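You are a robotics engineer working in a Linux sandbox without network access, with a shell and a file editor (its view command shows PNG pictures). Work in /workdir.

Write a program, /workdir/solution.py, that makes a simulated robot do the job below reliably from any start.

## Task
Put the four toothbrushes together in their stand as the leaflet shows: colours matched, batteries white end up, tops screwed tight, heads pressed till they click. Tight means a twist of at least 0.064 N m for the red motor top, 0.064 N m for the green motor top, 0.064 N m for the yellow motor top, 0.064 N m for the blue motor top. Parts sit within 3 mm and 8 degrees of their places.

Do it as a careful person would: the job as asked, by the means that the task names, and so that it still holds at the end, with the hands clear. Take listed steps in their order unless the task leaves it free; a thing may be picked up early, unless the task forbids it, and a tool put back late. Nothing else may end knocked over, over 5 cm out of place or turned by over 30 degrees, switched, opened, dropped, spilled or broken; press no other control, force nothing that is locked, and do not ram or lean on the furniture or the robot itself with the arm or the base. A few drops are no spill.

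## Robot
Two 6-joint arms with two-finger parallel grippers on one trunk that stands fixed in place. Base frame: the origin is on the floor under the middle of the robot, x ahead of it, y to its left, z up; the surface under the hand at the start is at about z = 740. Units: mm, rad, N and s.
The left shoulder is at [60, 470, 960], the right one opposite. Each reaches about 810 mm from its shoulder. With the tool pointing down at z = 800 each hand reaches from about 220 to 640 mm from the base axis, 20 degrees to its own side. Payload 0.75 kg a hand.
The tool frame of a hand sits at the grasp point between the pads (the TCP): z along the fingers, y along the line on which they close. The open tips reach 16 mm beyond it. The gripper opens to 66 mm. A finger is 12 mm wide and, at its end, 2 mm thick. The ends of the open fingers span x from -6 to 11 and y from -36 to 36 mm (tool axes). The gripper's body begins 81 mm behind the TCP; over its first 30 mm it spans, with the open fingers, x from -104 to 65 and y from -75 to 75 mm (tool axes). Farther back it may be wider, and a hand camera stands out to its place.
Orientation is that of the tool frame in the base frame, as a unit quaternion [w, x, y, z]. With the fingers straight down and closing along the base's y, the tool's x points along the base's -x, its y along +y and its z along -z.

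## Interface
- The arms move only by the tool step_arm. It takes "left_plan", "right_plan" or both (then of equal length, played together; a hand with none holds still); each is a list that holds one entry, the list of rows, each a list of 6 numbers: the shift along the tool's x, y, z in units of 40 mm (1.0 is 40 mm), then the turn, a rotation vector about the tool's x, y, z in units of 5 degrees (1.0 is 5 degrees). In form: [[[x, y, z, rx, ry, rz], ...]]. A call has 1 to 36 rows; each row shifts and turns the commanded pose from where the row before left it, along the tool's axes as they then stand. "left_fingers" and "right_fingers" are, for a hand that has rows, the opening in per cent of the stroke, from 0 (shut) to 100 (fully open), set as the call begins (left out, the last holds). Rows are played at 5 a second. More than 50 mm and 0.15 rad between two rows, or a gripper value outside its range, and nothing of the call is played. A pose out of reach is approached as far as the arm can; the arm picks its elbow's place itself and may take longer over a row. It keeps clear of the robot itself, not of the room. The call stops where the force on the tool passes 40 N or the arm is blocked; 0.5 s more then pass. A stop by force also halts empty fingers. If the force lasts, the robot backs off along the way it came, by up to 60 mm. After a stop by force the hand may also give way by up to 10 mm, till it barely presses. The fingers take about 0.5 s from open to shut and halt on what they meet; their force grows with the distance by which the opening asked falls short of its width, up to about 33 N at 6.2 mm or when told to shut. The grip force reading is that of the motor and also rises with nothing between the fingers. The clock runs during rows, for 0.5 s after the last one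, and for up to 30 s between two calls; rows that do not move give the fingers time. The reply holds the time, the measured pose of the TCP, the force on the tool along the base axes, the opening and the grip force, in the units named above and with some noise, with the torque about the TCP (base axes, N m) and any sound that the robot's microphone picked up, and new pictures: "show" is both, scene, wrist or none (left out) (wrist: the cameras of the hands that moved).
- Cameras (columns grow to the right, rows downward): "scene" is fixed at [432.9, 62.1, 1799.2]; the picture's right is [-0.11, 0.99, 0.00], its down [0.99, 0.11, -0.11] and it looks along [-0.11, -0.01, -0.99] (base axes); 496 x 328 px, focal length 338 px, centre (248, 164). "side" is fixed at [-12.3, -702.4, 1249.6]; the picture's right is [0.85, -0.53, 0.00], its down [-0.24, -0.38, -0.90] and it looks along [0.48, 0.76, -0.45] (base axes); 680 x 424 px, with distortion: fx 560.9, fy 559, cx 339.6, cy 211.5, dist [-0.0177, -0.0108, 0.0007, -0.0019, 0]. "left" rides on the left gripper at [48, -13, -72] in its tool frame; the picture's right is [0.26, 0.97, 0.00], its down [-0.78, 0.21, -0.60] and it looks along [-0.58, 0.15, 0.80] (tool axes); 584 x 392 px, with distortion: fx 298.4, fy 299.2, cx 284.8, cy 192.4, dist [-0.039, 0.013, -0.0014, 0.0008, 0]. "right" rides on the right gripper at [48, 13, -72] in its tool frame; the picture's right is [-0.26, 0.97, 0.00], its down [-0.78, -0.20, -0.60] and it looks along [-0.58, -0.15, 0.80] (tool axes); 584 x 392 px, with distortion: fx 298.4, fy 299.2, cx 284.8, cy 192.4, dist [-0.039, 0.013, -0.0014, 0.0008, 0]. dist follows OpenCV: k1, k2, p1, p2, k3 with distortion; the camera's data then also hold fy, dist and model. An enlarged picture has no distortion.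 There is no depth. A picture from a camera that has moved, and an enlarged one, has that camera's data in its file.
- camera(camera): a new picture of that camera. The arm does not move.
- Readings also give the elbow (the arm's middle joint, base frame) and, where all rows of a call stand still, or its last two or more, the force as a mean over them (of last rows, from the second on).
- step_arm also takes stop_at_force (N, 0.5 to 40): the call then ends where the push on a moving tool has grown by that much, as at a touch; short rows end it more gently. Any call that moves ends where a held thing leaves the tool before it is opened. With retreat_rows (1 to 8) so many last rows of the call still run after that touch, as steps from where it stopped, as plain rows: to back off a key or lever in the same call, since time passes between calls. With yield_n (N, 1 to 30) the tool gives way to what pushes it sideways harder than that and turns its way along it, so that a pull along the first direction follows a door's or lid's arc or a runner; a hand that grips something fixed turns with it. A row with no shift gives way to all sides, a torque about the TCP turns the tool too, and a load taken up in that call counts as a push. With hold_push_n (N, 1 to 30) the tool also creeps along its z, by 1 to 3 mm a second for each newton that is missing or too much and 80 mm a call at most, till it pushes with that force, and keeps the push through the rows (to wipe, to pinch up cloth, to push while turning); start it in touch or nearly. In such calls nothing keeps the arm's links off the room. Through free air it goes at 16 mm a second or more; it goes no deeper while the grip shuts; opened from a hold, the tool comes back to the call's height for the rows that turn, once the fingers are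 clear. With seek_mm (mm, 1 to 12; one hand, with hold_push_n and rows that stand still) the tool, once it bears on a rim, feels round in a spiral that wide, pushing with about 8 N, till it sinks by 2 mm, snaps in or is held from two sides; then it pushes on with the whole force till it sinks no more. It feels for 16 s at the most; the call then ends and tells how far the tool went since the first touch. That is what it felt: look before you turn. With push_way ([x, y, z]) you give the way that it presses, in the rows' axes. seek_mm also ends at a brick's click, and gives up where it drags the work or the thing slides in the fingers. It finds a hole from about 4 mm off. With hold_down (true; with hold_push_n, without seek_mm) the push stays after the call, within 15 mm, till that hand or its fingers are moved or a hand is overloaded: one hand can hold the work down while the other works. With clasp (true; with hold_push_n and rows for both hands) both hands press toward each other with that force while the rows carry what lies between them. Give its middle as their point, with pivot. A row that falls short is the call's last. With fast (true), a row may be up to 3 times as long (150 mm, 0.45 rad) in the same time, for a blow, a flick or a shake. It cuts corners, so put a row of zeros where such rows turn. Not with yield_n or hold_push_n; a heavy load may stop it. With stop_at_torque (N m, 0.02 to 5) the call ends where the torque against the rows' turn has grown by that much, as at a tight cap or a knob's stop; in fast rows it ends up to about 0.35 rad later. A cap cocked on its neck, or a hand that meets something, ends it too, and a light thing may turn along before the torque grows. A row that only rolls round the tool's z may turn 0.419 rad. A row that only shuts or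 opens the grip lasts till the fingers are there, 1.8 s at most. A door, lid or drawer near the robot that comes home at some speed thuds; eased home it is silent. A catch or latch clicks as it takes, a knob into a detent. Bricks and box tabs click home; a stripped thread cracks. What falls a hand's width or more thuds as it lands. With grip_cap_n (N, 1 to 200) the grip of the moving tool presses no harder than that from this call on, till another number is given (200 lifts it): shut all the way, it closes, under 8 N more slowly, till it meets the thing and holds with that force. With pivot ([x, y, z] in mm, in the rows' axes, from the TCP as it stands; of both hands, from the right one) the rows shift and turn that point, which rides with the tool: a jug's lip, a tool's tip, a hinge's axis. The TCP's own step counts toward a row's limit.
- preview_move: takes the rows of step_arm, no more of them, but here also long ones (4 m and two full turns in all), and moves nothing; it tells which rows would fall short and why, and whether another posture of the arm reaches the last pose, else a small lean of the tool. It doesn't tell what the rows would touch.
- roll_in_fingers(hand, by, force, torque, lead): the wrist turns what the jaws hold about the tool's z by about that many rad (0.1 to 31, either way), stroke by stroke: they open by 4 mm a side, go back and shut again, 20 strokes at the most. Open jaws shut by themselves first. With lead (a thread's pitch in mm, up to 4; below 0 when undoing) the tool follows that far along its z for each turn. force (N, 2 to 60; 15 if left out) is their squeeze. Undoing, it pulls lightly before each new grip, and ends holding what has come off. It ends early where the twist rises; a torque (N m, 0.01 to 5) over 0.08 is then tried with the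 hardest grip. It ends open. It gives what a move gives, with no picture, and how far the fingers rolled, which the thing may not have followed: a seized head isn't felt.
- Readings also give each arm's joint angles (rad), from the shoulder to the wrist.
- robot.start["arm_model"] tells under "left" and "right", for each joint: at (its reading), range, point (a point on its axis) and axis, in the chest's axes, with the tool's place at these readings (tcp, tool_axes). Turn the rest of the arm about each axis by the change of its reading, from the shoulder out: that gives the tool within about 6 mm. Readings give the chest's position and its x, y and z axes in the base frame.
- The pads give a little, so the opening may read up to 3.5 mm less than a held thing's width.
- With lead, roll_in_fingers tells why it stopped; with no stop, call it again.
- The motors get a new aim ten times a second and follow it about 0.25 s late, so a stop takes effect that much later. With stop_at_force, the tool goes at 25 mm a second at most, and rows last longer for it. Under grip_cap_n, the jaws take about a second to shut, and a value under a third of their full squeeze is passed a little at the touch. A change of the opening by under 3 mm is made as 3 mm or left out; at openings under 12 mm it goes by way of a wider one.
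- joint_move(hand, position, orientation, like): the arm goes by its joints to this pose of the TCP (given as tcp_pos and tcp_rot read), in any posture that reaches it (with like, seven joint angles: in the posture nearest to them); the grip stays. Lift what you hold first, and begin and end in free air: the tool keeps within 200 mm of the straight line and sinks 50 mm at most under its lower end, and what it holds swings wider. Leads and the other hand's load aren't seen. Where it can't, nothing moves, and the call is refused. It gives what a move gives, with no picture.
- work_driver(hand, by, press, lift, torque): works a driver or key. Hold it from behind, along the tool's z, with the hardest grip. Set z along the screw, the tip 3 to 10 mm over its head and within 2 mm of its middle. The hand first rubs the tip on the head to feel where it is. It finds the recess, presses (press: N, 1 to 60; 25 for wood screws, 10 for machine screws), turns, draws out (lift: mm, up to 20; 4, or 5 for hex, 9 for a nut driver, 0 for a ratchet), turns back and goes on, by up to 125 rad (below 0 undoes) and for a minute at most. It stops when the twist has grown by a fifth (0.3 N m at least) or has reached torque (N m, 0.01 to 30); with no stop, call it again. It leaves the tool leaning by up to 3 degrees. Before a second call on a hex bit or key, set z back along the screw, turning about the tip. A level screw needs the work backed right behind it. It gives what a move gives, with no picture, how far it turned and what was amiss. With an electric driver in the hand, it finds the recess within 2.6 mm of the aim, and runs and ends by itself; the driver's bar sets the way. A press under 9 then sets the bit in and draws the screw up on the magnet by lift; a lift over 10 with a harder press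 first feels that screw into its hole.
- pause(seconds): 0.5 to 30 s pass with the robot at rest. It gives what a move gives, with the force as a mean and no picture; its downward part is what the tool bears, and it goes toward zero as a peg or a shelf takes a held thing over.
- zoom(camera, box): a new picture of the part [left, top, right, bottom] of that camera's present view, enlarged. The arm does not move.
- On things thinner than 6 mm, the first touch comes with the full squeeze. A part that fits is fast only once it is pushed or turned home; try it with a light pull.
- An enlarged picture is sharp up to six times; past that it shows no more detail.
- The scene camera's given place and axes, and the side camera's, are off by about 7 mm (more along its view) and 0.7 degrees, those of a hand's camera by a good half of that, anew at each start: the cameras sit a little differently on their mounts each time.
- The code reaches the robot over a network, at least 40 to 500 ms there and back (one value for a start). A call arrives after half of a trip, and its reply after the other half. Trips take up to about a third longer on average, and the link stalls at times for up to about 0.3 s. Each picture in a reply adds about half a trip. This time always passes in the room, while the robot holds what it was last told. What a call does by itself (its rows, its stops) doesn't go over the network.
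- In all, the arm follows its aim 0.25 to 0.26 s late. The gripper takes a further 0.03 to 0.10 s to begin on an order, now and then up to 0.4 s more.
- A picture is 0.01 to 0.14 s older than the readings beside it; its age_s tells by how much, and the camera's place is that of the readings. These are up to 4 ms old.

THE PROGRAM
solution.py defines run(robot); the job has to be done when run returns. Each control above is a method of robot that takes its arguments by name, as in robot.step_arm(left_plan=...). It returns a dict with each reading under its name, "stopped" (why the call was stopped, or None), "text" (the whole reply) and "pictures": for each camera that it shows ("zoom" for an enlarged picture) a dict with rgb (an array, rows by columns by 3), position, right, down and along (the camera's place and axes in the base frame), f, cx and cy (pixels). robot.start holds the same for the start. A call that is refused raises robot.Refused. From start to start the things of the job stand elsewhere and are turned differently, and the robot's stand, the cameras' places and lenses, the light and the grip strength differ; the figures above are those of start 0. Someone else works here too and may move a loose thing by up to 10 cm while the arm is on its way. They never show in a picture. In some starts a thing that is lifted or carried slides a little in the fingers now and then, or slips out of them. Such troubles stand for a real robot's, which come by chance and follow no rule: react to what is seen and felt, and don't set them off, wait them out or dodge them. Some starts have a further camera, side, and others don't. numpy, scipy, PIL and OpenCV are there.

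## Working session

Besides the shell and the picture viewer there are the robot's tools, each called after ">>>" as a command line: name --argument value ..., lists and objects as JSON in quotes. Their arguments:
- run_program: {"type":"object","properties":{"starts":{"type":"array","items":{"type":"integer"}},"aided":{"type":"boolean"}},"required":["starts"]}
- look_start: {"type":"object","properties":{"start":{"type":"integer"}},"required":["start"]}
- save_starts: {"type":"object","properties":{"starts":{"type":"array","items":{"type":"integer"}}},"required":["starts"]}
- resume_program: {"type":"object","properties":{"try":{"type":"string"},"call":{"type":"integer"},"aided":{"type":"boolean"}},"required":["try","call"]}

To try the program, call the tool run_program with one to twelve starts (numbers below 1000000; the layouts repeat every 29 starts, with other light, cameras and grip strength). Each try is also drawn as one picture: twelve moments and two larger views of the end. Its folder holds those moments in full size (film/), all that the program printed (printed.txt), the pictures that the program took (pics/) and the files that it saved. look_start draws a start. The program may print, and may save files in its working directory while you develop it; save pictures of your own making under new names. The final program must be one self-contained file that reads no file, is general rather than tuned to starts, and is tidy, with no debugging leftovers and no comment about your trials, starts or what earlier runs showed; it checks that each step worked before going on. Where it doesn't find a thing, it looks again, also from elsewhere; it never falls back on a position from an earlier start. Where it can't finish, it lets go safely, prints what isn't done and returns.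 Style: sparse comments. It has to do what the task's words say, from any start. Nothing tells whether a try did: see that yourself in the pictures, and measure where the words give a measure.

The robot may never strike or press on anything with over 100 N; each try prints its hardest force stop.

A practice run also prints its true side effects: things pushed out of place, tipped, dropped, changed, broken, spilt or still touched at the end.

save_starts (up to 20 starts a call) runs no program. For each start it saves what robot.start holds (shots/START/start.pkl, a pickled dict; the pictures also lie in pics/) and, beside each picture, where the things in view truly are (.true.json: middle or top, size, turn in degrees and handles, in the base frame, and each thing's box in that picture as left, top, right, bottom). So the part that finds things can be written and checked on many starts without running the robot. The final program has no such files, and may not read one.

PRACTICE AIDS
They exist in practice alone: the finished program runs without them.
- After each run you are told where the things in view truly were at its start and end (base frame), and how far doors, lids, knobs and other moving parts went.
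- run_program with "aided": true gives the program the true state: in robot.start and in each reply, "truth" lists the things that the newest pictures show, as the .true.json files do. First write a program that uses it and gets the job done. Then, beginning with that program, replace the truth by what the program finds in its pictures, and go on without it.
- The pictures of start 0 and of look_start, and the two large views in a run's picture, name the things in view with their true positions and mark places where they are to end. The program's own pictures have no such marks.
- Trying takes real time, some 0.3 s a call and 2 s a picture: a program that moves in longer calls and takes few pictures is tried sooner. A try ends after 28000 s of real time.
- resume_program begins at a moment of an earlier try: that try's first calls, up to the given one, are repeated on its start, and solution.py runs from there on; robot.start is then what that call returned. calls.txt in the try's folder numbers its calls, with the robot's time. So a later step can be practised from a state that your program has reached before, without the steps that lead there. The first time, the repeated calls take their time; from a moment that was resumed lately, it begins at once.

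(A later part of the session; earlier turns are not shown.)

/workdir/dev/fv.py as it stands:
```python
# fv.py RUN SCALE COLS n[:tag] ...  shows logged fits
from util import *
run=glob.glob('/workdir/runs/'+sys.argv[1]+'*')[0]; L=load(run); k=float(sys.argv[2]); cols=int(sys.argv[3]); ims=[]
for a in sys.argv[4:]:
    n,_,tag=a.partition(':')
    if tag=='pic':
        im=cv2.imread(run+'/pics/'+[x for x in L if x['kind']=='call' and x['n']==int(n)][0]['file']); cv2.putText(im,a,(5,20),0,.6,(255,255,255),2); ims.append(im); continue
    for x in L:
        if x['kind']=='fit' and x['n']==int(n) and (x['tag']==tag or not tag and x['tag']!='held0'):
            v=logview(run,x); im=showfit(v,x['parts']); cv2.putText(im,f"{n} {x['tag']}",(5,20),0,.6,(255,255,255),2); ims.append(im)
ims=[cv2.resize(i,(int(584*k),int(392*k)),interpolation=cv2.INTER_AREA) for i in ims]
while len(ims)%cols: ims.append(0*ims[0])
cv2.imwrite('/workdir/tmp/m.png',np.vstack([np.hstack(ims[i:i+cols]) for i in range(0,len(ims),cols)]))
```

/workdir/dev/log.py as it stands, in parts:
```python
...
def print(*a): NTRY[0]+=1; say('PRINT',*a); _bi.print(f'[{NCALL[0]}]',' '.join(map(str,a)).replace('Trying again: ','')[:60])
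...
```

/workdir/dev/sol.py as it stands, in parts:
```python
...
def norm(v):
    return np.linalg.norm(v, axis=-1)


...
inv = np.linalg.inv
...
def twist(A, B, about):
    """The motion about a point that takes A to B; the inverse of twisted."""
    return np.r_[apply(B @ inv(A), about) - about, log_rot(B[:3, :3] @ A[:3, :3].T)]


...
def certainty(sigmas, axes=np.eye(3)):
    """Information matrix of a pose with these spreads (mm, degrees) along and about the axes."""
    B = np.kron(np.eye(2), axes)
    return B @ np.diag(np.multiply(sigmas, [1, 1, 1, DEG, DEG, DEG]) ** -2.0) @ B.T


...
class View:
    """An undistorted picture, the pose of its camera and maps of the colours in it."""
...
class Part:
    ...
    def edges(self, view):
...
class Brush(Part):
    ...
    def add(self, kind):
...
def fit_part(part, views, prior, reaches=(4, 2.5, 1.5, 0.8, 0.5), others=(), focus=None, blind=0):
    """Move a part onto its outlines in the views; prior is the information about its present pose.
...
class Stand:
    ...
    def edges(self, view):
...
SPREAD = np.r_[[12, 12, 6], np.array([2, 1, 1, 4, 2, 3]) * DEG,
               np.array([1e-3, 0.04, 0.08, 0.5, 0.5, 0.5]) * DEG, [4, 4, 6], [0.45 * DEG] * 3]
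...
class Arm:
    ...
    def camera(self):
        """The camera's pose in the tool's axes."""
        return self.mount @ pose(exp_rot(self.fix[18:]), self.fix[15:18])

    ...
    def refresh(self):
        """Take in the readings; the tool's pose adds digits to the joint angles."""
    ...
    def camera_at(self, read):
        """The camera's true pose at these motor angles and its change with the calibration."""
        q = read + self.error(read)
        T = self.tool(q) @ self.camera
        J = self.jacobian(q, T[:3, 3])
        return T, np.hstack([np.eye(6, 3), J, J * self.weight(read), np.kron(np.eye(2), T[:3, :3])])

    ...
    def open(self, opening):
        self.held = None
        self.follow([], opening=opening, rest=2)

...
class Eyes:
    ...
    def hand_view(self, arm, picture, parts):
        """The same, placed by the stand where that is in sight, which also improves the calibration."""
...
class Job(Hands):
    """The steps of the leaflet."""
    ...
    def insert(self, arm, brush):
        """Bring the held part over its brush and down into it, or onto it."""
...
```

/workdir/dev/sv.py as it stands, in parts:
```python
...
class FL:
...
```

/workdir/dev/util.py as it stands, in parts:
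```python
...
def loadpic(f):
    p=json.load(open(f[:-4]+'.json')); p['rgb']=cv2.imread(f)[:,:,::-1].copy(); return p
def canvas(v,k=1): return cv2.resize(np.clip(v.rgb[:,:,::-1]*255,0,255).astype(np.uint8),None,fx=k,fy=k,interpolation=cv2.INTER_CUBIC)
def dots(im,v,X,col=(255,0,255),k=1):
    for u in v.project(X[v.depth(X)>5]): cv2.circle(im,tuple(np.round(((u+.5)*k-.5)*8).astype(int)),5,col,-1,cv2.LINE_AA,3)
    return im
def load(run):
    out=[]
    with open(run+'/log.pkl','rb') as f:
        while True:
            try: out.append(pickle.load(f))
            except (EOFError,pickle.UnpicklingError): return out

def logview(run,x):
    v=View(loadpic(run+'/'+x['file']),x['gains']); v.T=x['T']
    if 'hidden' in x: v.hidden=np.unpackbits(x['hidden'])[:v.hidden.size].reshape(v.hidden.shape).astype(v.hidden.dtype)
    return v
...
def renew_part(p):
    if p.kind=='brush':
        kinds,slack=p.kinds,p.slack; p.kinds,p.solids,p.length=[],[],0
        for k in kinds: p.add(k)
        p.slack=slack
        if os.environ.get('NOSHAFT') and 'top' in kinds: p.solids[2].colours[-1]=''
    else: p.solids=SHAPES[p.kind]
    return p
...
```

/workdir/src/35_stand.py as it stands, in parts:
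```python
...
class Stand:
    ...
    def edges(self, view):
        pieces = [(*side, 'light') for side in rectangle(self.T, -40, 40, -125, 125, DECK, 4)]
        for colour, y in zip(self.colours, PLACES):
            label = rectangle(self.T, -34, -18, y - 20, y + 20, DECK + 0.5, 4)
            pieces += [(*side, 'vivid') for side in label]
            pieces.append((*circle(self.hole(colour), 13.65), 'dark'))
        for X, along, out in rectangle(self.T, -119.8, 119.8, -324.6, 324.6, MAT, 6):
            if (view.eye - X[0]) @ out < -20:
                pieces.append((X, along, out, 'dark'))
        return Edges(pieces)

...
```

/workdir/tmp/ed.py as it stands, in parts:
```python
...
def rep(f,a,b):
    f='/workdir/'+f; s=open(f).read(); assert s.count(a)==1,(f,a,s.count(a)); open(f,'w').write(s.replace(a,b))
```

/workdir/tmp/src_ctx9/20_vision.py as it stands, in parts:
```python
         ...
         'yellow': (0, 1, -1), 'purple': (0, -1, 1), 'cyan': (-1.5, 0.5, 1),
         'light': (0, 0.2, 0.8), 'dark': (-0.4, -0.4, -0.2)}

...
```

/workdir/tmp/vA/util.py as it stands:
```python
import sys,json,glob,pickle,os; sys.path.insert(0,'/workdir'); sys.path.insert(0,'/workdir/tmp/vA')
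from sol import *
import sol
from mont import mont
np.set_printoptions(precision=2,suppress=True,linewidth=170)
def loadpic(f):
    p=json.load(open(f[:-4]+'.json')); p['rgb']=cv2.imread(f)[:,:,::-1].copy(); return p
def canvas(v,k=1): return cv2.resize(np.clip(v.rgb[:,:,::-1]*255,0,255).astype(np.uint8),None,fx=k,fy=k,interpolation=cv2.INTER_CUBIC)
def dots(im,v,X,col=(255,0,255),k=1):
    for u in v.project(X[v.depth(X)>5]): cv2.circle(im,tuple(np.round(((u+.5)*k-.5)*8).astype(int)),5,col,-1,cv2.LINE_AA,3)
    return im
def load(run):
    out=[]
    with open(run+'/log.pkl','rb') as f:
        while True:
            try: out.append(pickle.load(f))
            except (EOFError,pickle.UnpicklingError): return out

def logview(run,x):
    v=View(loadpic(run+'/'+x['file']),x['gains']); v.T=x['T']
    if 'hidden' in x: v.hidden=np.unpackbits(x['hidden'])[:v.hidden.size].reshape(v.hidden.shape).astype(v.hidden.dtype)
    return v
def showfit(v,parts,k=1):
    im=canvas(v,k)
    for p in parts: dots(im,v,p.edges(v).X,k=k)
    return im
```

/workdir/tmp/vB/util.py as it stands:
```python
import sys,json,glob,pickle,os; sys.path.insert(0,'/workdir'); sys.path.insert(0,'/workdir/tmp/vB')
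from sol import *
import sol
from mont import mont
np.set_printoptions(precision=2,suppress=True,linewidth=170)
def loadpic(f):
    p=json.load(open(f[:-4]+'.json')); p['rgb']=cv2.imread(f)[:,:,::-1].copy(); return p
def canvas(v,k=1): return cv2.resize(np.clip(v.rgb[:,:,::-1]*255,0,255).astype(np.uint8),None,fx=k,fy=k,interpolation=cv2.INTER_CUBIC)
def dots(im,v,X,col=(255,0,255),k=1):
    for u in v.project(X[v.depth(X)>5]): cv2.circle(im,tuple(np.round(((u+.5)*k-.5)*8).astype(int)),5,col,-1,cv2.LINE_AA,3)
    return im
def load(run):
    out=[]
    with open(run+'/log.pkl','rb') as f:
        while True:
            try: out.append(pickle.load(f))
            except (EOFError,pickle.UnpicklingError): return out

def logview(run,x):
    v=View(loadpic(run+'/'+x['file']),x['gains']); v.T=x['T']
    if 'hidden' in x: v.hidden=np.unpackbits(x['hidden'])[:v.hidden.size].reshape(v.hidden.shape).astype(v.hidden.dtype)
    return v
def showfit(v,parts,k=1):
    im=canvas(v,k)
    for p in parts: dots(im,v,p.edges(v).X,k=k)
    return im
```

```bash
cd /workdir/dev && export OMP_NUM_THREADS=1 OPENBLAS_NUM_THREADS=1 && python3 fv.py 035_start128 0.75 3 85:measure 104:held 108:held 132:held 136:held 2>&1 | tail -3; ../lv 035_start128 0 44 | cut -c1-110 | head -40; cat ../src/45_eyes.py
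```

```text
[10 12s] view 011_left innov [-6.8 19.4  4.8] nudge [0.1 0.1 0. ]
[11 16s] view 013_left innov [-14.6  -4.5  -9.3] nudge [-1.  -0.  -1.7]
[12 20s] view 014_left unlocated
[13 26s] view 016_left innov [10.3  1.2  0.5] nudge [ 0.7  0.2 -0.3]
[14 32s] view 018_left innov [-1.4 12.8  0. ] nudge [0.2 1.6 1.3]
[15 36s] view 020_left innov [ 0.6 -1.   0.4] nudge [ 0.3 -0.4  0.1]
[16 38s] view 021_left innov [-1.5  1.7 -0.5] nudge [-1.1  1.1 -0.4]
[17 43s] view 023_left unlocated
[18 46s] view 024_left innov [-11.    5.1  -1.3] nudge [-3.1  0.3  0.8]
[19 52s] view 026_left innov [-0.6 -2.7 -0.5] nudge [-0.3 -1.7 -0.3]
[20 58s] view 028_left unlocated
[22 67s] view 032_right innov [-4.7 18.5 10.1] nudge [-0.   0.1  0. ]
[23 71s] view 033_right innov [-12.5   1.4 -10.2] nudge [-2.   0.5 -3.3]
[24 75s] view 035_right unlocated
[25 78s] view 036_right innov [-10.4 -22.9   2.7] nudge [-2.  -0.1  2.1]
[26 84s] view 038_right innov [-4.1  0.7 -5.3] nudge [-0.5 -0.  -0.8]
[27 90s] view 040_right unlocated
[28 93s] view 042_right innov [ 0.7 -0.2  0.9] nudge [ 0.1 -0.1  0.3]
[29 96s] view 043_right innov [ 0.7 -0.2 -0.7] nudge [-0.  -0.3 -0.5]
[30 101s] view 045_right innov [-0.9 -8.4  0.6] nudge [-1.4 -2.3  1.4]
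[31 104s] view 046_right innov [-5.7 -1.2  1.2] nudge [-3.2 -1.2  1.1]
[32 110s] view 048_right innov [-1.6  1.4 -0.5] nudge [-1.1  0.9 -0.4]
[33 115s] view 049_right innov [-4.6 -1.8  1.4] nudge [1.1 0.2 3.6]
[33 115s] survey
[34 118s]  view 051_right innov [-5.2 -1.7 -3.1] nudge [-3.3 -1.2 -1.8]
[35 121s]  view 052_right innov [-3.  -0.  -1.8] nudge [-1.2  0.2 -0.6]
[36 126s]  view 053_right innov [-1.6 -0.8 -1.8] nudge [-0.9 -0.7 -0.4]
[37 129s]  view 055_right innov [ 0.3  0.9 -1.3] nudge [ 0.4  0.6 -0.6]
[38 132s]  view 056_right innov [0.8 1.4 1.1] nudge [0.2 1.1 1. ]
[39 135s]  view 057_right unlocated
[41 144s]  view 060_left innov [-0.5 -0.8  4.4] nudge [ 0.  -0.4  3.4]
[42 146s]  view 062_left innov [-0.5  2.   0.7] nudge [0.5 0.2 1.7]
[43 151s]  view 063_left innov [-4.7 -3.  -3.7] nudge [-2.9 -2.1 -2.6]
[44 154s]  view 064_left innov [-1.9  0.9 -1.5] nudge [-0.2  0.5 -0.8]


# ---------------------------------------------------------------- looking

class Eyes:
    """Takes pictures and finds out from where they were taken."""

    def __init__(self, link, arms):
        self.link, self.arms, self.stand = link, arms, None
        self.gains = {name: np.ones(3) for name in link.readings['pictures']}
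        self.lenses = {arm: View(link.readings['pictures'][arm.side], np.ones(3)) for arm in arms}

    def fixed_views(self, name):
        """Enlarged views of the table from a fixed camera. The first call also finds the stand."""
        picture = self.link.call('camera', camera=name)['pictures'][name]
        whole = View(picture, self.gains[name])
        middle = self.enlarge(name, whole, np.array([[x, y, MAT] for x in (300, 560) for y in (-220, 320)]))
        stand = find_stand(middle)
        if stand is None:
            raise Trouble(f'the {name} camera does not show the stand')
        self.stand, self.gains[name] = self.stand or stand, middle.gains
        whole = View(picture, middle.gains)
        whole.T = self.stand.T @ inv(stand.T) @ middle.T @ inv(middle.given) @ whole.given
        tiles = [apply(self.stand.T, [[x + i, y + j, MAT + 20] for i in (-125, 125) for j in (-160, 160)])
                 for x, y in ((-80, -300), (-80, 0), (-80, 300), (130, -300), (130, 300))]
        return [self.enlarge(name, whole, tile) for tile in tiles]

    def plain_view(self, arm, picture):
        """A hand camera's picture at the pose that the calibration gives, with the fingers masked."""
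        view = View(picture, self.gains[arm.side])
        for hand in self.arms:
            hand.refresh()
        view.T = arm.T @ arm.camera @ inv(arm.read_pose() @ arm.mount) @ view.given
        for hand, side in product(self.arms, (-1, 1)):
            if hand is arm or side * unit(view.eye - hand.T[:3, 3]) @ hand.T[:3, 1] > -0.3:
                view.paint(view.hidden, apply(hand.T, finger_corners(hand.reading('gripper_width'), side)))
        grow = np.ones((int(view.f / (60 if len(arm.sightings) > 5 else 10)) | 1,) * 2, np.uint8)
        dark = cv2.dilate((view.rgb.max(2) < 0.2).astype(np.uint8), np.ones((5, 5), np.uint8))
        view.hidden = cv2.dilate(view.hidden, grow) & dark | cv2.erode(view.hidden, grow)
        return view

    def hand_view(self, arm, picture, parts):
        """The same, placed by the stand where that is in sight, which also improves the calibration."""
        view, J = self.plain_view(arm, picture), arm.camera_at(arm.read)[1]
        doubt = J @ arm.spread @ J.T + np.linalg.inv(SLACK)
        blur = np.sqrt(np.trace(doubt[3:, 3:]))
        fingers = view.hidden.copy()
        for part in parts:
            part.paint(view, view.hidden, 2)
        if blur > 0.6 * DEG:
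            aim_roughly(view, self.stand)
            doubt = np.linalg.inv(certainty([15, 15, 15, 4, 4, 4]))
        found = locate(view, self.stand, np.linalg.inv(doubt * 4), view.f * min(0.033, 8 * blur))
        if found:
            if not arm.sightings:
                view.balance(self.stand.grey(view))
                self.gains[arm.side] = view.gains
            arm.learn(arm.read, view.T, *found)
            arm.correct((view.T @ inv(arm.camera) - arm.T)[:3, 3])
        else:
            view.T = arm.T @ arm.camera
        view.doubt = arm.doubt = (0.5 if found else 4) * np.eye(3)
        view.hidden = fingers
        return view

    def zoom(self, name, view, X):
        """The part of a view that shows the points X, enlarged six times at the most."""
        uv = view.project(X)
        half = view.size / 2 * np.clip((np.ptp(uv, axis=0) / view.size).max(), 1 / 6, 1)
        middle = np.clip((uv.min(0) + uv.max(0)) / 2, half, view.size - half)
        box = [int(round(x)) for x in np.r_[middle - half, middle + half]]
        return self.link.call('zoom', camera=name, box=box)['pictures']['zoom']

    def enlarge(self, name, view, X):
        close = View(self.zoom(name, view, X), self.gains[name])
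        close.T = view.T @ inv(view.given) @ close.given
        return close

    def close_up(self, arm, X):
        lens = self.lenses[arm]
        lens.T = arm.T @ arm.camera
        shown = lens.frames(lens.project(X), -20)
        return self.plain_view(arm, self.zoom(arm.side, lens, X[shown] if shown.any() else X))
```

View /workdir/tmp/m.png

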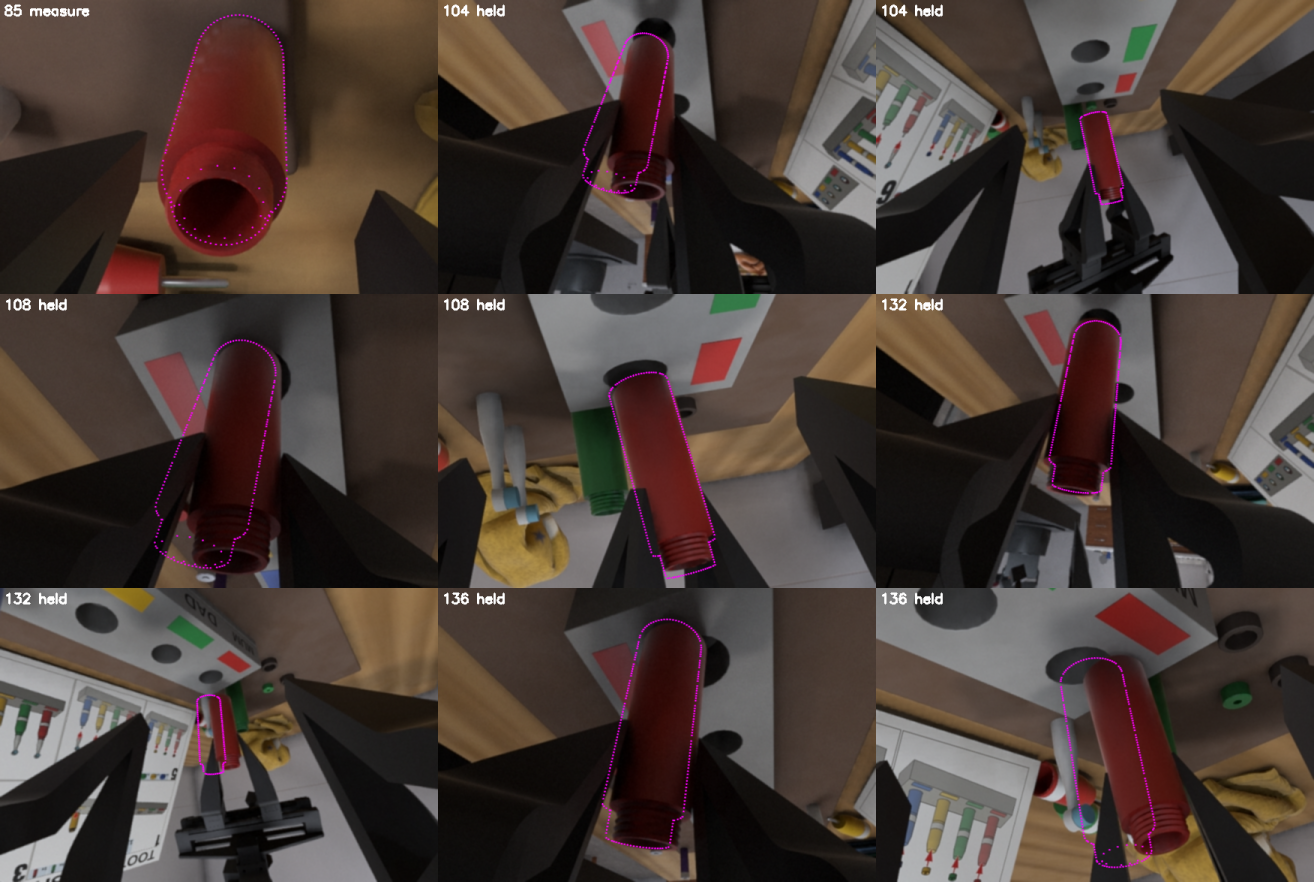

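```bash
cd /workdir/dev && export OMP_NUM_THREADS=1 OPENBLAS_NUM_THREADS=1 && cat > ../tmp/cal.py <<'E'
import sys; sys.path.insert(0,'/workdir/dev')
from util import *
np.set_printoptions(precision=1,suppress=True,linewidth=200)
def state(run,k):
    f=sorted(glob.glob(run+'/state_*.pkl'),key=lambda f:int(f.split('_')[-1][:-4]))[k]
    job=Job.__new__(Job); job.__dict__.update(pickle.load(open(f,'rb'))); return job
if __name__=='__main__':
  for run in sorted(glob.glob('/workdir/runs/03[35]_start*')):
    a,b=state(run,0),state(run,-1)
    for A,B in zip(a.arms,b.arms):
        B.nudge=np.zeros(3); chi=[]
        for read,T,H,g in B.sightings[:len(A.sightings)]:
            model,J=B.camera_at(read); off=twist(T,model,T[:3,3]); chi.append(int(off@H@off))
        d=A.fix[15:18]-B.fix[15:18]
        if max(chi)>100 or norm(d)>2.5: print(run[-3:],A.side,len(A.sightings),'mount',B.fix[15:18],'d',d,chi)
E
python3 ../tmp/cal.py; sed -n 60,133p ../src/35_stand.py; sed -n 110,185p ../src/20_vision.py
```

```text
128 left 12 mount [ 4.1 -2.9 -2.4] d [8.4 3.4 1. ] [2318, 3, 35, 3377, 2606, 21, 2216, 3, 2168, 207, 7, 100]
128 right 15 mount [ 1.2 -2.6 -3.5] d [-1.1  0.9 -0.5] [2191, 6, 890, 122, 36, 38, 38, 61, 8, 102, 12, 7, 11, 5, 26]
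130 right 11 mount [ 0.4 -3.2 -1.9] d [ 0.2  2.3 -3. ] [9, 4, 9, 26, 3, 6, 19, 6, 7, 4, 2]
        view.maps['bright'] = np.float32(white * np.where(body, ramp(value / level, 1.1, 1.25), 1))

    def grey(self, view):
        uv = view.project(apply(self.T, self.patches()['light']))
        return np.median(view.at(view.rgb, uv[view.shows(uv)]), 0)


def find_stand(view):
    """The stand as a fixed camera sees it, or None. Corrects that camera's colours and pose."""
    stand, best = Stand(np.eye(4)), 0.4
    tone = np.log(view.rgb + 0.03)
    spots = np.mgrid[250:650:4, -300:300:4, 0:1].reshape(3, -1).T
    uv = view.project(spots + DECK * UP)
    spots = spots[view.shows(uv) & (shade(view.at(view.rgb, uv), 'vivid') < 0.35)]
    for yaw in np.arange(-45, 46, 3) * DEG if len(spots) else ():
        *labels, deck = (view.at(tone, view.project(spots[:, None] + X @ rot_z(yaw).T))
                         for X in stand.patches().values())
        tints = (np.mean(labels, 2) - deck.mean(1)) @ LABELS.T
        score = np.minimum(tints.max(0), 0.3).sum(1) - deck.std(1).sum(1) - np.std(labels, 2).mean((0, 2))
        if score.max() > best:
            best, found = score.max(), (yaw, spots[score.argmax()], tints[:, score.argmax()].argmax(1))
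    if best == 0.4 or len(set(found[2])) < 4:
        return None
    stand.T, stand.colours = pose(rot_z(found[0]), found[1]), [COLOURS[k] for k in found[2]]
    view.balance(stand.grey(view))
    given = view.T
    if not locate(view, stand, certainty([10, 10, 10, 1, 1, 3]), 3):
        return None
    seen_at = apply(given @ inv(view.T), apply(stand.T, [[0, -100, DECK], [0, 100, DECK]]))
    dx, dy, _ = seen_at[1] - seen_at[0]
    T = pose(rot_z(np.arctan2(-dx, dy)), seen_at.mean(0) * [1, 1, 0])
    view.T, stand.T = T @ inv(stand.T) @ view.T, T
    return stand


def aim_roughly(view, stand):
    """Turn the camera by up to some degrees, so that the stand's colours fall into place."""
    span = 0.19 * view.f
    shifts = np.mgrid[-span:span:57j, -span:span:57j].reshape(2, -1, 1).T[0][:, None]
    tone = np.log(view.rgb + 0.03)
    maps = {name: ramp(tone @ np.float32(tint), 0.15, 0.4) for name, tint in zip(COLOURS, LABELS)}
    maps['light'] = view.map('light')
    maps = {name: cv2.GaussianBlur(m, (0, 0), span / 28) for name, m in maps.items()}
    given, best = view.T, (-1,)
    for roll in np.arange(-8, 9, 2) * DEG:
        view.T = given @ pose(rot_z(roll))
        score = sum(view.at(maps[name], view.project(apply(stand.T, X)) + shifts).sum(1)
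                    for name, X in stand.patches().items())
        if score.max() > best[0]:
            best = (score.max(), view.T, shifts[score.argmax(), 0])
    view.T = best[1]
    X = apply(stand.T, np.vstack(list(stand.patches().values())))
    X = X[view.shows(view.project(X) + best[2])]
    if len(X) > 3:
        rays = unit(np.insert((view.project(X) + best[2] - view.centre) / view.f, 2, 1, -1))
        view.T = pose(Rotation.align_vectors(unit(X - view.eye), rays)[0].as_matrix(), view.eye)


def locate(view, stand, prior, reach):
    """Move the camera so that stand and mat fit its picture, from reach pixels off at most. Gives
    what the edges alone tell of a further twist (information, gradient), or None."""
    start = view.T
    for pixels in np.geomspace(max(reach, 2), 1.5, 3 + int(np.log2(max(reach, 2)))):
        offset, J, count = stand.edges(view).search(view, max(pixels, 2), view.eye)
        pull, step = prior @ twist(view.T, start, view.eye), np.zeros(6)
        for _ in range(3):
            weight = robust(offset + J @ step, pixels / 2.5) * 2
            H, g = J.T @ (J * weight[:, None]), -J.T @ (weight * offset)
            step = np.linalg.solve(H + prior, g + pull)
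        view.T = twisted(view.T, step, view.eye)
    if (np.abs(offset + J @ step) < 0.6).sum() < max(60, 0.45 * count):
        view.T = start
        return None
    return H, g - H @ step


def sample(image, uv):
    return cv2.remap(image, uv.astype(np.float32), None, cv2.INTER_LINEAR,
                     borderMode=cv2.BORDER_REPLICATE)


class Edges:
    """Points on a model's edges: place, direction of the edge, the way out, the map inside."""

    def __init__(self, pieces):
        pieces = [(X, t, out, np.full(len(X), name, 'U8')) for X, t, out, name in pieces]
        self.X, self.along, self.out, self.name = (
            np.concatenate([np.broadcast_to(p[k], p[0].shape) if k < 3 else p[k] for p in pieces])
            for k in range(4))

    def keep(self, chosen):
        self.X, self.along = self.X[chosen], self.along[chosen]
        self.out, self.name = self.out[chosen], self.name[chosen]
        return self

    def normals(self, eye):
        m = unit(np.cross(self.along, self.X - eye))
        return m * np.where(dot(m, self.out) < 0, -1, 1)[:, None]

    def search(self, view, reach, about):
        """Seek each edge within reach pixels. Gives the offsets of those that were found, their
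        change with a twist of the model, and the number that should have been seen."""
        self.keep(view.shows(view.project(self.X), 4) & (view.depth(self.X) > 20))
        if not len(self.X):
            return np.zeros(0), np.zeros((0, 6)), 0
        uv, m = view.project(self.X), self.normals(view.eye)
        n = m @ view.T[:3, :2]
        scale = view.f / view.depth(self.X) / norm(n)
        n = unit(n)
        deep = int(np.clip(1.5 * scale.mean(), 3, 10))
        t = np.arange(-int(reach) - deep, int(reach) + 4.0)
        lines = uv[:, None] + t[:, None] * n[:, None]
        beside = n[:, None, ::-1] * [1.5, -1.5]
        C = sum(sample(view.rgb, lines + k * beside) for k in (-1, 0, 1)) / 3
        inner = np.mean([C[:, deep - k:-3 - k] for k in range(2, deep + 1)], 0)
        outer = (C[:, deep + 2:-1] + C[:, deep + 3:]) / 2
        step = np.sqrt(norm(C[:, deep + 1:-2] - C[:, deep - 1:-4]))
        for name in set(self.name):
            step[self.name == name] *= contrast(inner[self.name == name], outer[self.name == name], name)
        t = t[deep:-3]
        offset = t[np.argmax(step * np.exp(-0.3 * (t / reach) ** 2), 1)]
        for _ in range(2):
            across = offset[:, None] + np.arange(-2.5, 2.6, 0.5)
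            C = sample(view.rgb, uv[:, None] + across[..., None] * n[:, None])
            inner, outer = C[:, :1], C[:, -1:]
            share = dot(C - outer, inner - outer) / (dot(inner - outer, inner - outer) + 1e-9)
            offset = offset + np.clip(np.clip(share, 0, 1).sum(1) / 2 - 2.75, -1, 1)
        found = (step.max(1) > 0.15) & view.shows(uv + offset[:, None] * n, 4)
        J = np.c_[m, np.cross(self.X - about, m)] * scale[:, None]
        return offset[found], J[found], len(uv)


def circle(centre, radius, axes=np.eye(3), count=24):
    a = (np.arange(count) + 0.5) * 2 * np.pi / count
    out = np.outer(np.cos(a), axes[:, 0]) + np.outer(np.sin(a), axes[:, 1])
    return centre + radius * out, np.cross(axes[:, 2], out), out


def rectangle(T, x0, x1, y0, y1, z, spacing):
    sides = []
    corners = np.array([[x0, y0, z], [x1, y0, z], [x1, y1, z], [x0, y1, z]], float)
    for a, b in zip(corners, np.roll(corners, -1, 0)):
        t = np.linspace(0, 1, int(norm(b - a) / spacing) + 3)[1:-1, None]
        along = unit(b - a)
        sides.append((apply(T, a + t * (b - a)), T[:3, :3] @ along, T[:3, :3] @ np.cross(along, UP)))
    return sides


def robust(offset, spread):
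    return (1 + (offset / spread) ** 2) ** -2.0
```

```bash
cd /workdir/dev && export OMP_NUM_THREADS=1 OPENBLAS_NUM_THREADS=1 && cat > ../tmp/cv.py <<'E'
import sys; sys.path.insert(0,'/workdir/dev')
from util import *
run='/workdir/runs/035_start128'; L=load(run); w=[x for x in L if x['kind']=='world'][0]['world']; ims=[]
for y in L:
    if y['kind']=='view' and y['n'] in (10,11,12,14,15,16,22,24,26):
        v=View(loadpic(run+'/'+y['file']),y['gains']); v.T=y['T']; im=canvas(v); dots(im,v,w.stand.edges(v).X); cv2.putText(im,f"{y['n']} {y['located']}",(5,20),0,.6,(255,255,255),2); ims.append(cv2.resize(im,None,fx=.85,fy=.85,interpolation=cv2.INTER_AREA))
cv2.imwrite('/workdir/tmp/m.png',np.vstack([np.hstack(ims[i:i+3]) for i in range(0,9,3)]))
E
python3 ../tmp/cv.py
```

```text
(no output)
```

View /workdir/tmp/m.png

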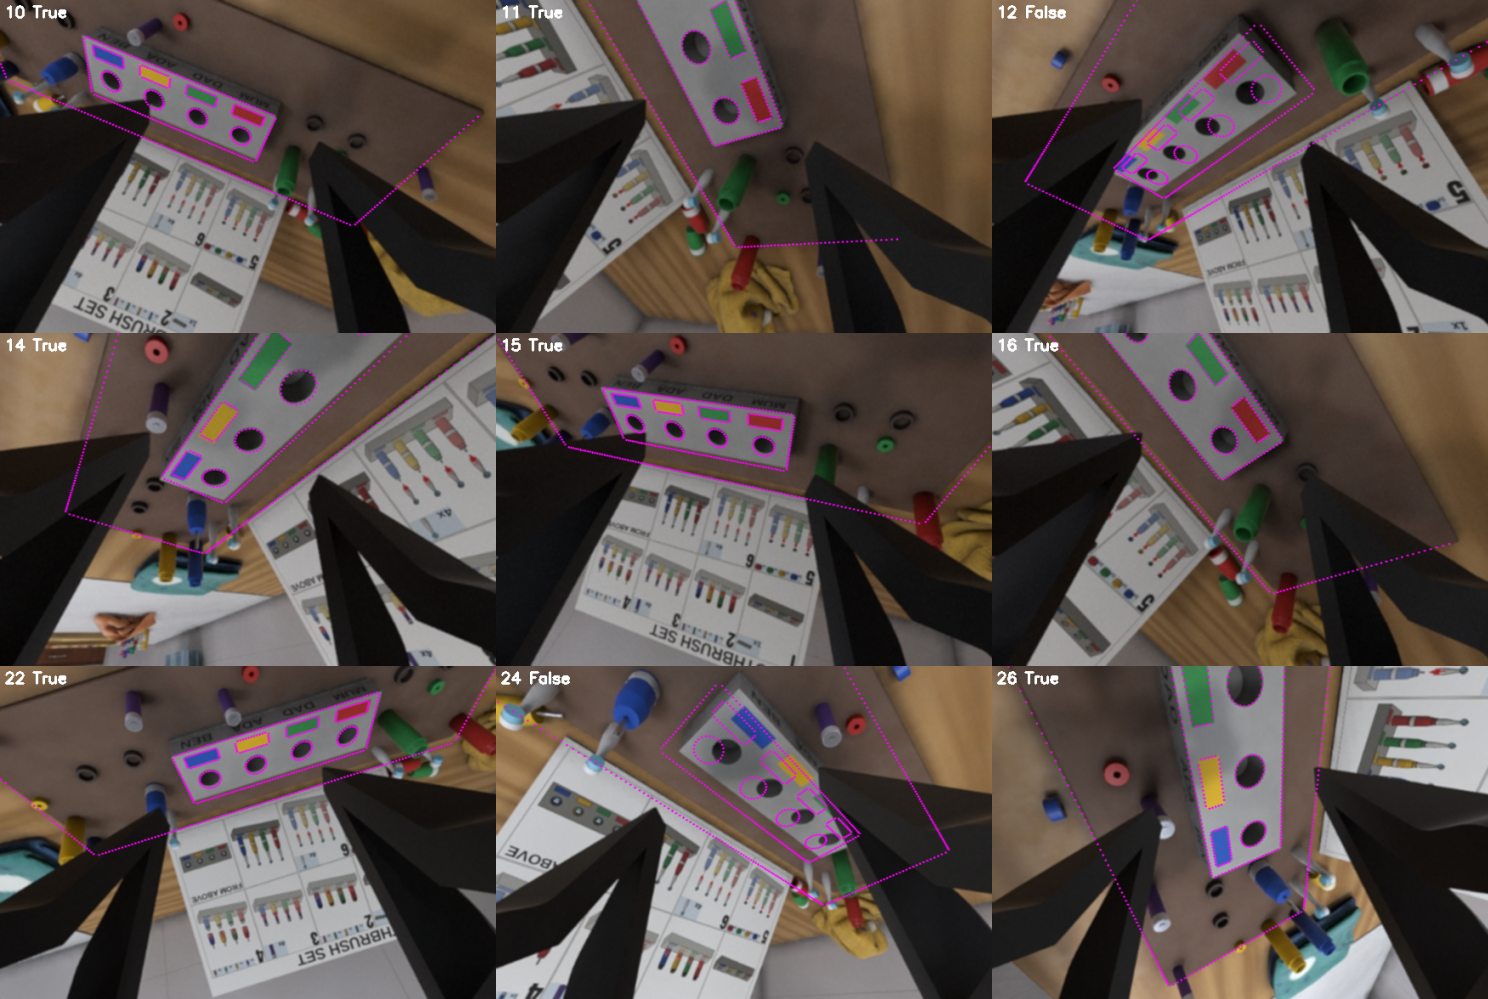

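```bash
cd /workdir/dev && export OMP_NUM_THREADS=1 OPENBLAS_NUM_THREADS=1 && cat ../tmp/ed.py; cat > recal.py <<'E'
from sv import *
np.set_printoptions(precision=1,suppress=True,linewidth=200)
def recal(run,upto=None):
    L=load(run); calls={x['n']:x for x in L if x['kind']=='call'}
    snaps=sorted(glob.glob(run+'/state_*.pkl'),key=lambda f:int(f.split('_')[-1][:-4])); n0=int(snaps[0].split('_')[-1][:-4])
    job=Job.__new__(Job); job.__dict__.update(pickle.load(open(snaps[0],'rb'))); fl=FL(); job.link=job.eyes.link=fl
    last=pickle.load(open(snaps[-1],'rb'))['arms']
    for a in job.arms:
        a.link=fl; a.fix,a.spread,a.sightings,a.nudge=np.zeros(len(SPREAD)),np.diag(SPREAD**2),[],np.zeros(3); job.eyes.gains[a.side]=np.ones(3)
    log={a.side:[] for a in job.arms}
    for y in L:
        if y['kind']=='view' and y['n']<=n0:
            fl.readings=calls[y['n']]['r']; a=job.arms[y['side']=='right']; a.nudge=np.zeros(3); a.refresh(); pred=a.camera_at(a.read)[0]
            v=job.eyes.hand_view(a,loadpic(run+'/'+y['file']),[])
            log[a.side].append(f"{norm(twist(pred,v.T,a.T[:3,3])[:3]):.0f}" if v.doubt[0,0]<1 else '-')
    for a,b in zip(job.arms,last):
        a.nudge=np.zeros(3); chi=[]
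        for read,T,H,g in a.sightings:
            model,J=a.camera_at(read); off=twist(T,model,T[:3,3]); chi.append(int(off@H@off))
        print(run[-3:],a.side[0],' '.join(log[a.side]),'| chi',max(chi),'mount d',a.fix[15:18]-b.fix[15:18],flush=True)
if __name__=='__main__':
    for pat in sys.argv[1:]:
        for run in sorted(glob.glob('/workdir/runs/'+pat+'*')): recal(run)
E
cd .. && python3 - <<'E'
import sys; sys.path.insert(0,'tmp')
from ed import *
rep('src/20_vision.py',"'light': (0, 0.2, 0.8), 'dark': (-0.4, -0.4, -0.2)}","'light': (0, 0.2, 0.8), 'dark': (-0.4, -0.4, -0.2), 'mat': (-1.3, 0, 0.9)}")
rep('src/35_stand.py',"pieces.append((X, along, out, 'dark'))","pieces.append((X, along, out, 'mat'))")
E
python3 build.py; cd dev; time python3 recal.py 035
```

```text
def sub(f,a,b,new):
    f='/workdir/'+f; s=open(f).read(); i=s.index(a); j=s.index(b,i) if b else len(s); open(f,'w').write(s[:i]+new+s[j:])
def rep(f,a,b):
    f='/workdir/'+f; s=open(f).read(); assert s.count(a)==1,(f,a,s.count(a)); open(f,'w').write(s.replace(a,b))
128 l 30 2 4 2 1 1 0 0 2 1 0 2 1 1 2 2 - | chi 64 mount d [-0.1  0.8 -0.7]
128 r 29 2 5 6 2 1 1 1 2 2 1 1 3 2 2 2 5 - | chi 138 mount d [-0.6  1.2 -1.5]
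129 l 8 3 2 2 1 0 1 1 1 2 1 - | chi 9 mount d [-0.3  1.2 -1.6]
129 r 7 7 3 1 2 1 0 1 0 0 1 - | chi 10 mount d [-0.1  0.2 -0.6]
130 l 13 3 3 1 1 1 0 0 1 1 1 - | chi 4 mount d [-0.4  0.6 -1.1]
130 r 6 4 1 2 2 1 1 1 1 1 1 - | chi 7 mount d [ 0.3  2.4 -3.3]
131 l 5 3 2 2 1 1 1 0 0 2 1 - | chi 8 mount d [ 0.2  0.6 -0.6]
131 r 5 5 3 3 2 1 3 1 0 1 3 - | chi 87 mount d [-0.2  0.9 -1. ]
132 l 12 5 2 2 1 0 1 1 0 1 1 - | chi 7 mount d [ 0.2 -0.2  0.1]
132 r 21 4 1 2 1 0 1 1 0 1 2 - | chi 12 mount d [ 0.3  0.5 -1.1]
133 l 7 4 2 2 1 0 2 1 1 1 1 - | chi 14 mount d [-0.1 -1.1  0.9]
133 r 10 6 3 2 1 1 0 1 1 - 1 - | chi 7 mount d [ 0.   0.4 -1. ]
134 l 9 1 2 2 1 0 1 1 0 1 1 - | chi 9 mount d [ 0.1  0.1 -0.3]
134 r 4 4 2 3 2 1 2 1 0 1 2 - | chi 56 mount d [ 0.2  0.8 -1.1]
135 l 14 2 1 1 1 1 1 0 1 2 1 - | chi 21 mount d [-0.6  0.8 -1.6]
135 r 19 5 2 2 1 0 1 1 0 1 1 - | chi 5 mount d [-0.   0.5 -1.4]
136 l 17 7 2 1 1 0 1 1 0 2 1 - | chi 15 mount d [ 0.1  0.7 -1.4]
136 r 14 5 3 2 1 0 1 1 0 1 2 - | chi 9 mount d [-0.1 -0.4 -0.1]
137 l 19 4 1 3 2 1 1 1 1 2 2 - | chi 21 mount d [ 0.1  0.2 -0.6]
137 r 5 3 1 2 1 0 2 1 0 1 1 - | chi 9 mount d [-0.3  0.7 -1.1]
138 l 17 2 2 3 1 0 2 1 1 1 2 - | chi 31 mount d [-0.1  0.7 -1. ]
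138 r 4 5 2 3 2 0 2 1 1 1 2 - | chi 34 mount d [-0.  -0.6 -0.8]
139 l 9 5 2 3 1 0 2 1 1 2 1 - | chi 11 mount d [ 0.1 -0.3  0.3]
139 r 11 1 2 2 1 1 1 1 0 1 2 - | chi 12 mount d [ 0.1 -0.1 -0.7]
real	0m19.449s
user	0m18.468s
sys	0m0.488s
```

```bash
cd /workdir/dev && export OMP_NUM_THREADS=1 OPENBLAS_NUM_THREADS=1 && cat > ../tmp/my.py <<'E'
import sys; sys.path.insert(0,'/workdir/dev')
from util import *
np.set_printoptions(precision=1,suppress=True,linewidth=200)
for run in sorted(glob.glob('/workdir/runs/035_start*'))[1:]:
    L=load(run); calls={x['n']:x for x in L if x['kind']=='call'}
    snaps=sorted(glob.glob(run+'/state_*.pkl'),key=lambda f:int(f.split('_')[-1][:-4]))
    S=[pickle.load(open(f,'rb'))['arms'] for f in snaps]; N=[int(f.split('_')[-1][:-4]) for f in snaps]
    ys={0:[],1:[]}; seen=set()
    for x in L:
        if x['kind']=='fit' and x['tag']=='held' and x['n'] not in seen:
            seen.add(x['n']); p=renew_part(x['parts'][0])
            if p.kind not in('battery','top','head') or 'zoom' not in x['file']: continue
            r=calls[x['n']]['r']; k=int(r['right_gripper_width']<r['left_gripper_width']); v=logview(run,x)
            sh=fit_part(p,[v],certainty([2,2,2,3,3,3]),focus=0)
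            if sh<.7: continue
            o=[]
            for arms in (S[0],S[max(i for i,n in enumerate(N) if n<=x['n'])]):
                H=arms[k].camera@inv(v.T)@p.T; s=(np.array([0,0,9])-H[:3,3])@H[:3,2]; o.append((H[:3,3]+s*H[:3,2])[1])
            ys[k].append(o)
    print(run[-3:],*[f"{'lr'[k]} n{len(y)} early/then {np.median(y,0)} drift {[round(s[k].fix[16]-S[0][k].fix[16],1) for s in S[4::5]]}".replace('np.float64','') for k,y in ys.items() if y])
E
python3 ../tmp/my.py
```

```text
Traceback (most recent call last):
  File "/workdir/dev/../tmp/my.py", line 13, in <module>
    r=calls[x['n']]['r']; k=int(r['right_gripper_width']<r['left_gripper_width']); v=logview(run,x)
                                ~^^^^^^^^^^^^^^^^^^^^^^^
KeyError: 'right_gripper_width'
```

```bash
cd /workdir/dev && export OMP_NUM_THREADS=1 OPENBLAS_NUM_THREADS=1 && sed -i "s/r=calls\[x\['n'\]\]\['r'\]; k=/r=[calls[m]['r'] for m in range(x['n']-6,x['n']+1) if 'left_tcp_pos' in calls[m]['r']][-1]; k=/" ../tmp/my.py && python3 ../tmp/my.py
```

```text
129 l n7 early/then [-0.1 -0.1] drift [(-1.0), (-0.6), (-0.9), (-0.9), (-0.9)] r n8 early/then [0.2 0.4] drift [(-0.3), (-0.3), (-0.1), (-0.4), (-0.3)]
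130 l n7 early/then [0. 0.] drift [(-1.1), (-0.9), (-0.9), (-0.8), (-0.6)] r n7 early/then [0.2 0.3] drift [(-1.3), (-1.3), (-1.6), (-2.3), (-2.5)]
131 l n2 early/then [-0.   0.1] drift [(-0.4), (-0.3)] r n1 early/then [ 0.1 -0.3] drift [(-0.5), (-0.1)]
132 l n2 early/then [-0.1 -0.1] drift [(-0.8), (-0.7), (-0.8)] r n5 early/then [0.5 0.2] drift [(-0.2), (0.1), (-0.3)]
133 l n7 early/then [-0.   0.1] drift [(-0.5), (-0.1), (-0.0), (0.1), (0.4)] r n10 early/then [0.3 0.1] drift [(-0.8), (-0.3), (-0.5), (-0.5), (-0.5)]
134 l n7 early/then [-0.1 -0.1] drift [(-0.4), (-0.1), (-0.2), (-0.2), (-0.1)] r n7 early/then [0.2 0.1] drift [(-0.5), (-0.4), (-0.7), (-0.7), (-0.7)]
135 l n7 early/then [-0.2 -0.2] drift [(-1.4), (-1.3), (-1.3), (-1.1), (-0.9)] r n12 early/then [0.4 0.1] drift [(-0.8), (-0.6), (-0.6), (-0.6), (-0.6)]
136 l n7 early/then [-0.2 -0.2] drift [(-1.2), (-0.7), (-0.8), (-0.7), (-0.7)] r n8 early/then [0.3 0.2] drift [(-0.1), (0.1), (0.3), (0.4), (0.4)]
137 l n8 early/then [-0.2 -0.2] drift [(-0.6), (-0.6), (-0.7), (-0.8), (-0.3)] r n7 early/then [0.3 0.2] drift [(-0.8), (-0.3), (-0.3), (-0.3), (-0.7)]
138 l n8 early/then [-0.2  0.1] drift [(-0.7), (-0.5), (-0.6), (-1.0), (-0.9)] r n7 early/then [0.5 0.2] drift [(-0.4), (-0.3), (-0.1), (0.6), (0.8)]
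139 l n8 early/then [0.1 0.2] drift [(-0.2), (-0.2), (-0.3), (-0.3), (-0.2)] r n7 early/then [0.4 0.1] drift [(-0.4), (0.0), (-0.1), (-0.1), (0.2)]
```

```bash
cd /workdir/dev && export OMP_NUM_THREADS=1 OPENBLAS_NUM_THREADS=1 && ../lv 035_start135 500 545 "view " | cut -c1-170 | head -40;  ../lv 035_start137 775 822 "view \|settle" | cut -c1-190; python3 fv.py 035_start135 0.6 4 510:pic 2>&1 | tail -1; cp ../tmp/m.png ../tmp/m1.png;  python3 fv.py 035_start137 0.6 4 793:inspect 793:pic 2>&1 | tail -1; python3 -c "
import cv2,numpy as np
a=cv2.imread('/workdir/tmp/m1.png');b=cv2.imread('/workdir/tmp/m.png');w=350
cv2.imwrite('/workdir/tmp/m.png',np.hstack([a[:,:w],b[:,:2*w]]))"
```

```text
[500 1184s]  settle [ 1.  -0.1 -1. ] n 3 bend 1.01
[501 1185s]  settle [ 0.3 -1.  -0. ] n 1 bend 1.07
[502 1187s]  closed 25.30 12.80
[506 1196s]  settle [-0.  -0.5 -0.4] n 1 bend 1.07
[507 1197s]  closed 25.40 12.80
[510 1201s]   !! top_height the green top is not seen
[510 1201s]  !! tighten the green top is not seen
[510 1201s] PRINT Trying again: the green top is not seen.
[510 1201s] let_go
[513 1206s] === tighten green brush
[513 1206s]  hold right 70 61.42 turn -12 45.00 4.98
[515 1218s]  align right [ 0.2 -0.5 -0.8] [0.86]
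[519 1223s]  settle [-0.3  1.1  1.9] n 4 bend 1.08
[521 1226s]  settle [-0.7 -0.3 -0.6] n 2 bend 0.98
[522 1228s]  closed 24.50 33.10
[523 1228s]  top z 9.30 [0.67] TRUE [435.0, 90.0, 868.0] t0 y50.0
[524 1233s]  align left [ 0.4 -1.1 -0.1] [0.67]
[525 1234s]  settle [ 1.2 -0.2  3.2] n 1 bend 1.03
[526 1236s]  settle [-0.  -0.9  2.7] n 1 bend 1.07
[527 1238s]  closed 25.00 15.50
[531 1246s]  settle [ 0.6  0.6 -0.9] n 1 bend 1.08
[532 1248s]  closed 25.00 13.10
[535 1252s]  top z 9.35 [0.62] TRUE [435.0, 90.0, 868.0] t0 y50.0
[539 1262s] plan yellow top right cost 5.19 take 60 give 60 open 36.00 tip s 25.00 
[539 1262s] === MOUNT top yellow brush
[539 1262s]  plan yellow top right cost 5.19 take 60 give 60 open 36.00 tip s 25.00 
[541 1271s]  measure yellow top True moved [ 0.  -1.  -1.9] tilt 87 nudge [0.  0.  0.9] [0.93, 0.93, 0.93, 0.93, 0.93, 0.94, 0.93, 0.33] 
[541 1271s]  plan yellow top right cost 5.08 take 60 give 60 open 36.00 tip s 25.00 
[542 1274s]  settle [ 1.7 -0.2  0.9] n 1 bend 0.74
[543 1276s]  settle [ 0.9 -0.2 -0.2] n 1 bend 0.82
[544 1277s]  settle [-1.  -0.5 -0.7] n 1 bend 0.82
[545 1279s]  closed 24.50 33.00
[776 1677s]    align left [0.2 0.3 0.6] [0.76]
[776 1677s]    align right [-0.2  0.3  0.7] [0.85]
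[776 1677s]    held True foot [ 0.1 -0.5 -1.3] turn [-0.7 -0.3 -0. ] [0.94] [0.88, 0.88] TRUE [487.0, 43.0, 917.0] t1 y36.0
[782 1686s]    bear 2.50  moved [ -0.6  -2.1 -20.6] foot [  0.3  -2.2 126.3] F [3.8, -3.2, 8.4] Tq [0.12, 0.15, -0.02]
[785 1688s]   align right [-0.2 -0.2 -0.3] [0.9]
[787 1697s]   watch left from [-20. 175.  74.]
[788 1697s]   align left [ 0.5 -0.6  1.1] [0.89]
[789 1703s]   watch left from [-174.  -17.   65.]
[790 1703s]   align left [-0.3 -1.2 -0.8] [0.91]
[792 1713s]   watch right from [ -48. -169.   66.]
[793 1713s]   align right [-1.6  0.8  0.7] [0.91]
[793 1713s]  inspect green ring False [ 0.  0. -0.] [0.  0.  0.3] [0.34, 0.17, 0.07, 0.17] TRUE [485.0, 42.0, 889.0] t0 y36.0
[793 1713s]  !! mount the green ring is not in its place
[793 1713s] PRINT Trying again: the green ring is not in its place.
[793 1713s] let_go
[793 1713s] === MOUNT ring green brush
[793 1713s]  survey
[818 1761s]  found 6 of 6 head[ 563 -227  785]t0 head[ 563 -167  785]t0 head[562 181 785]t1 head[557 238 789]t0 yellow ring[337 -60 748]t89 green ring[481  39 889]t0
[818 1761s]  plan green ring left cost 5.42 take 20 give 20 open 26.80 tip s 3.51 
[820 1782s]  measure green ring True moved [-0.5  1.6  0.5] tilt 0 nudge [-0.9 -1.   0.3] [0.77, 0.77, 0.77, 0.77, 0.11, 0.77, 0.77, 0.77] TRUE [485.0, 42.0, 889.0] t0 y36.0
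[820 1782s]  plan green ring left cost 4.94 take 20 give 20 open 26.80 tip s 3.51 
```

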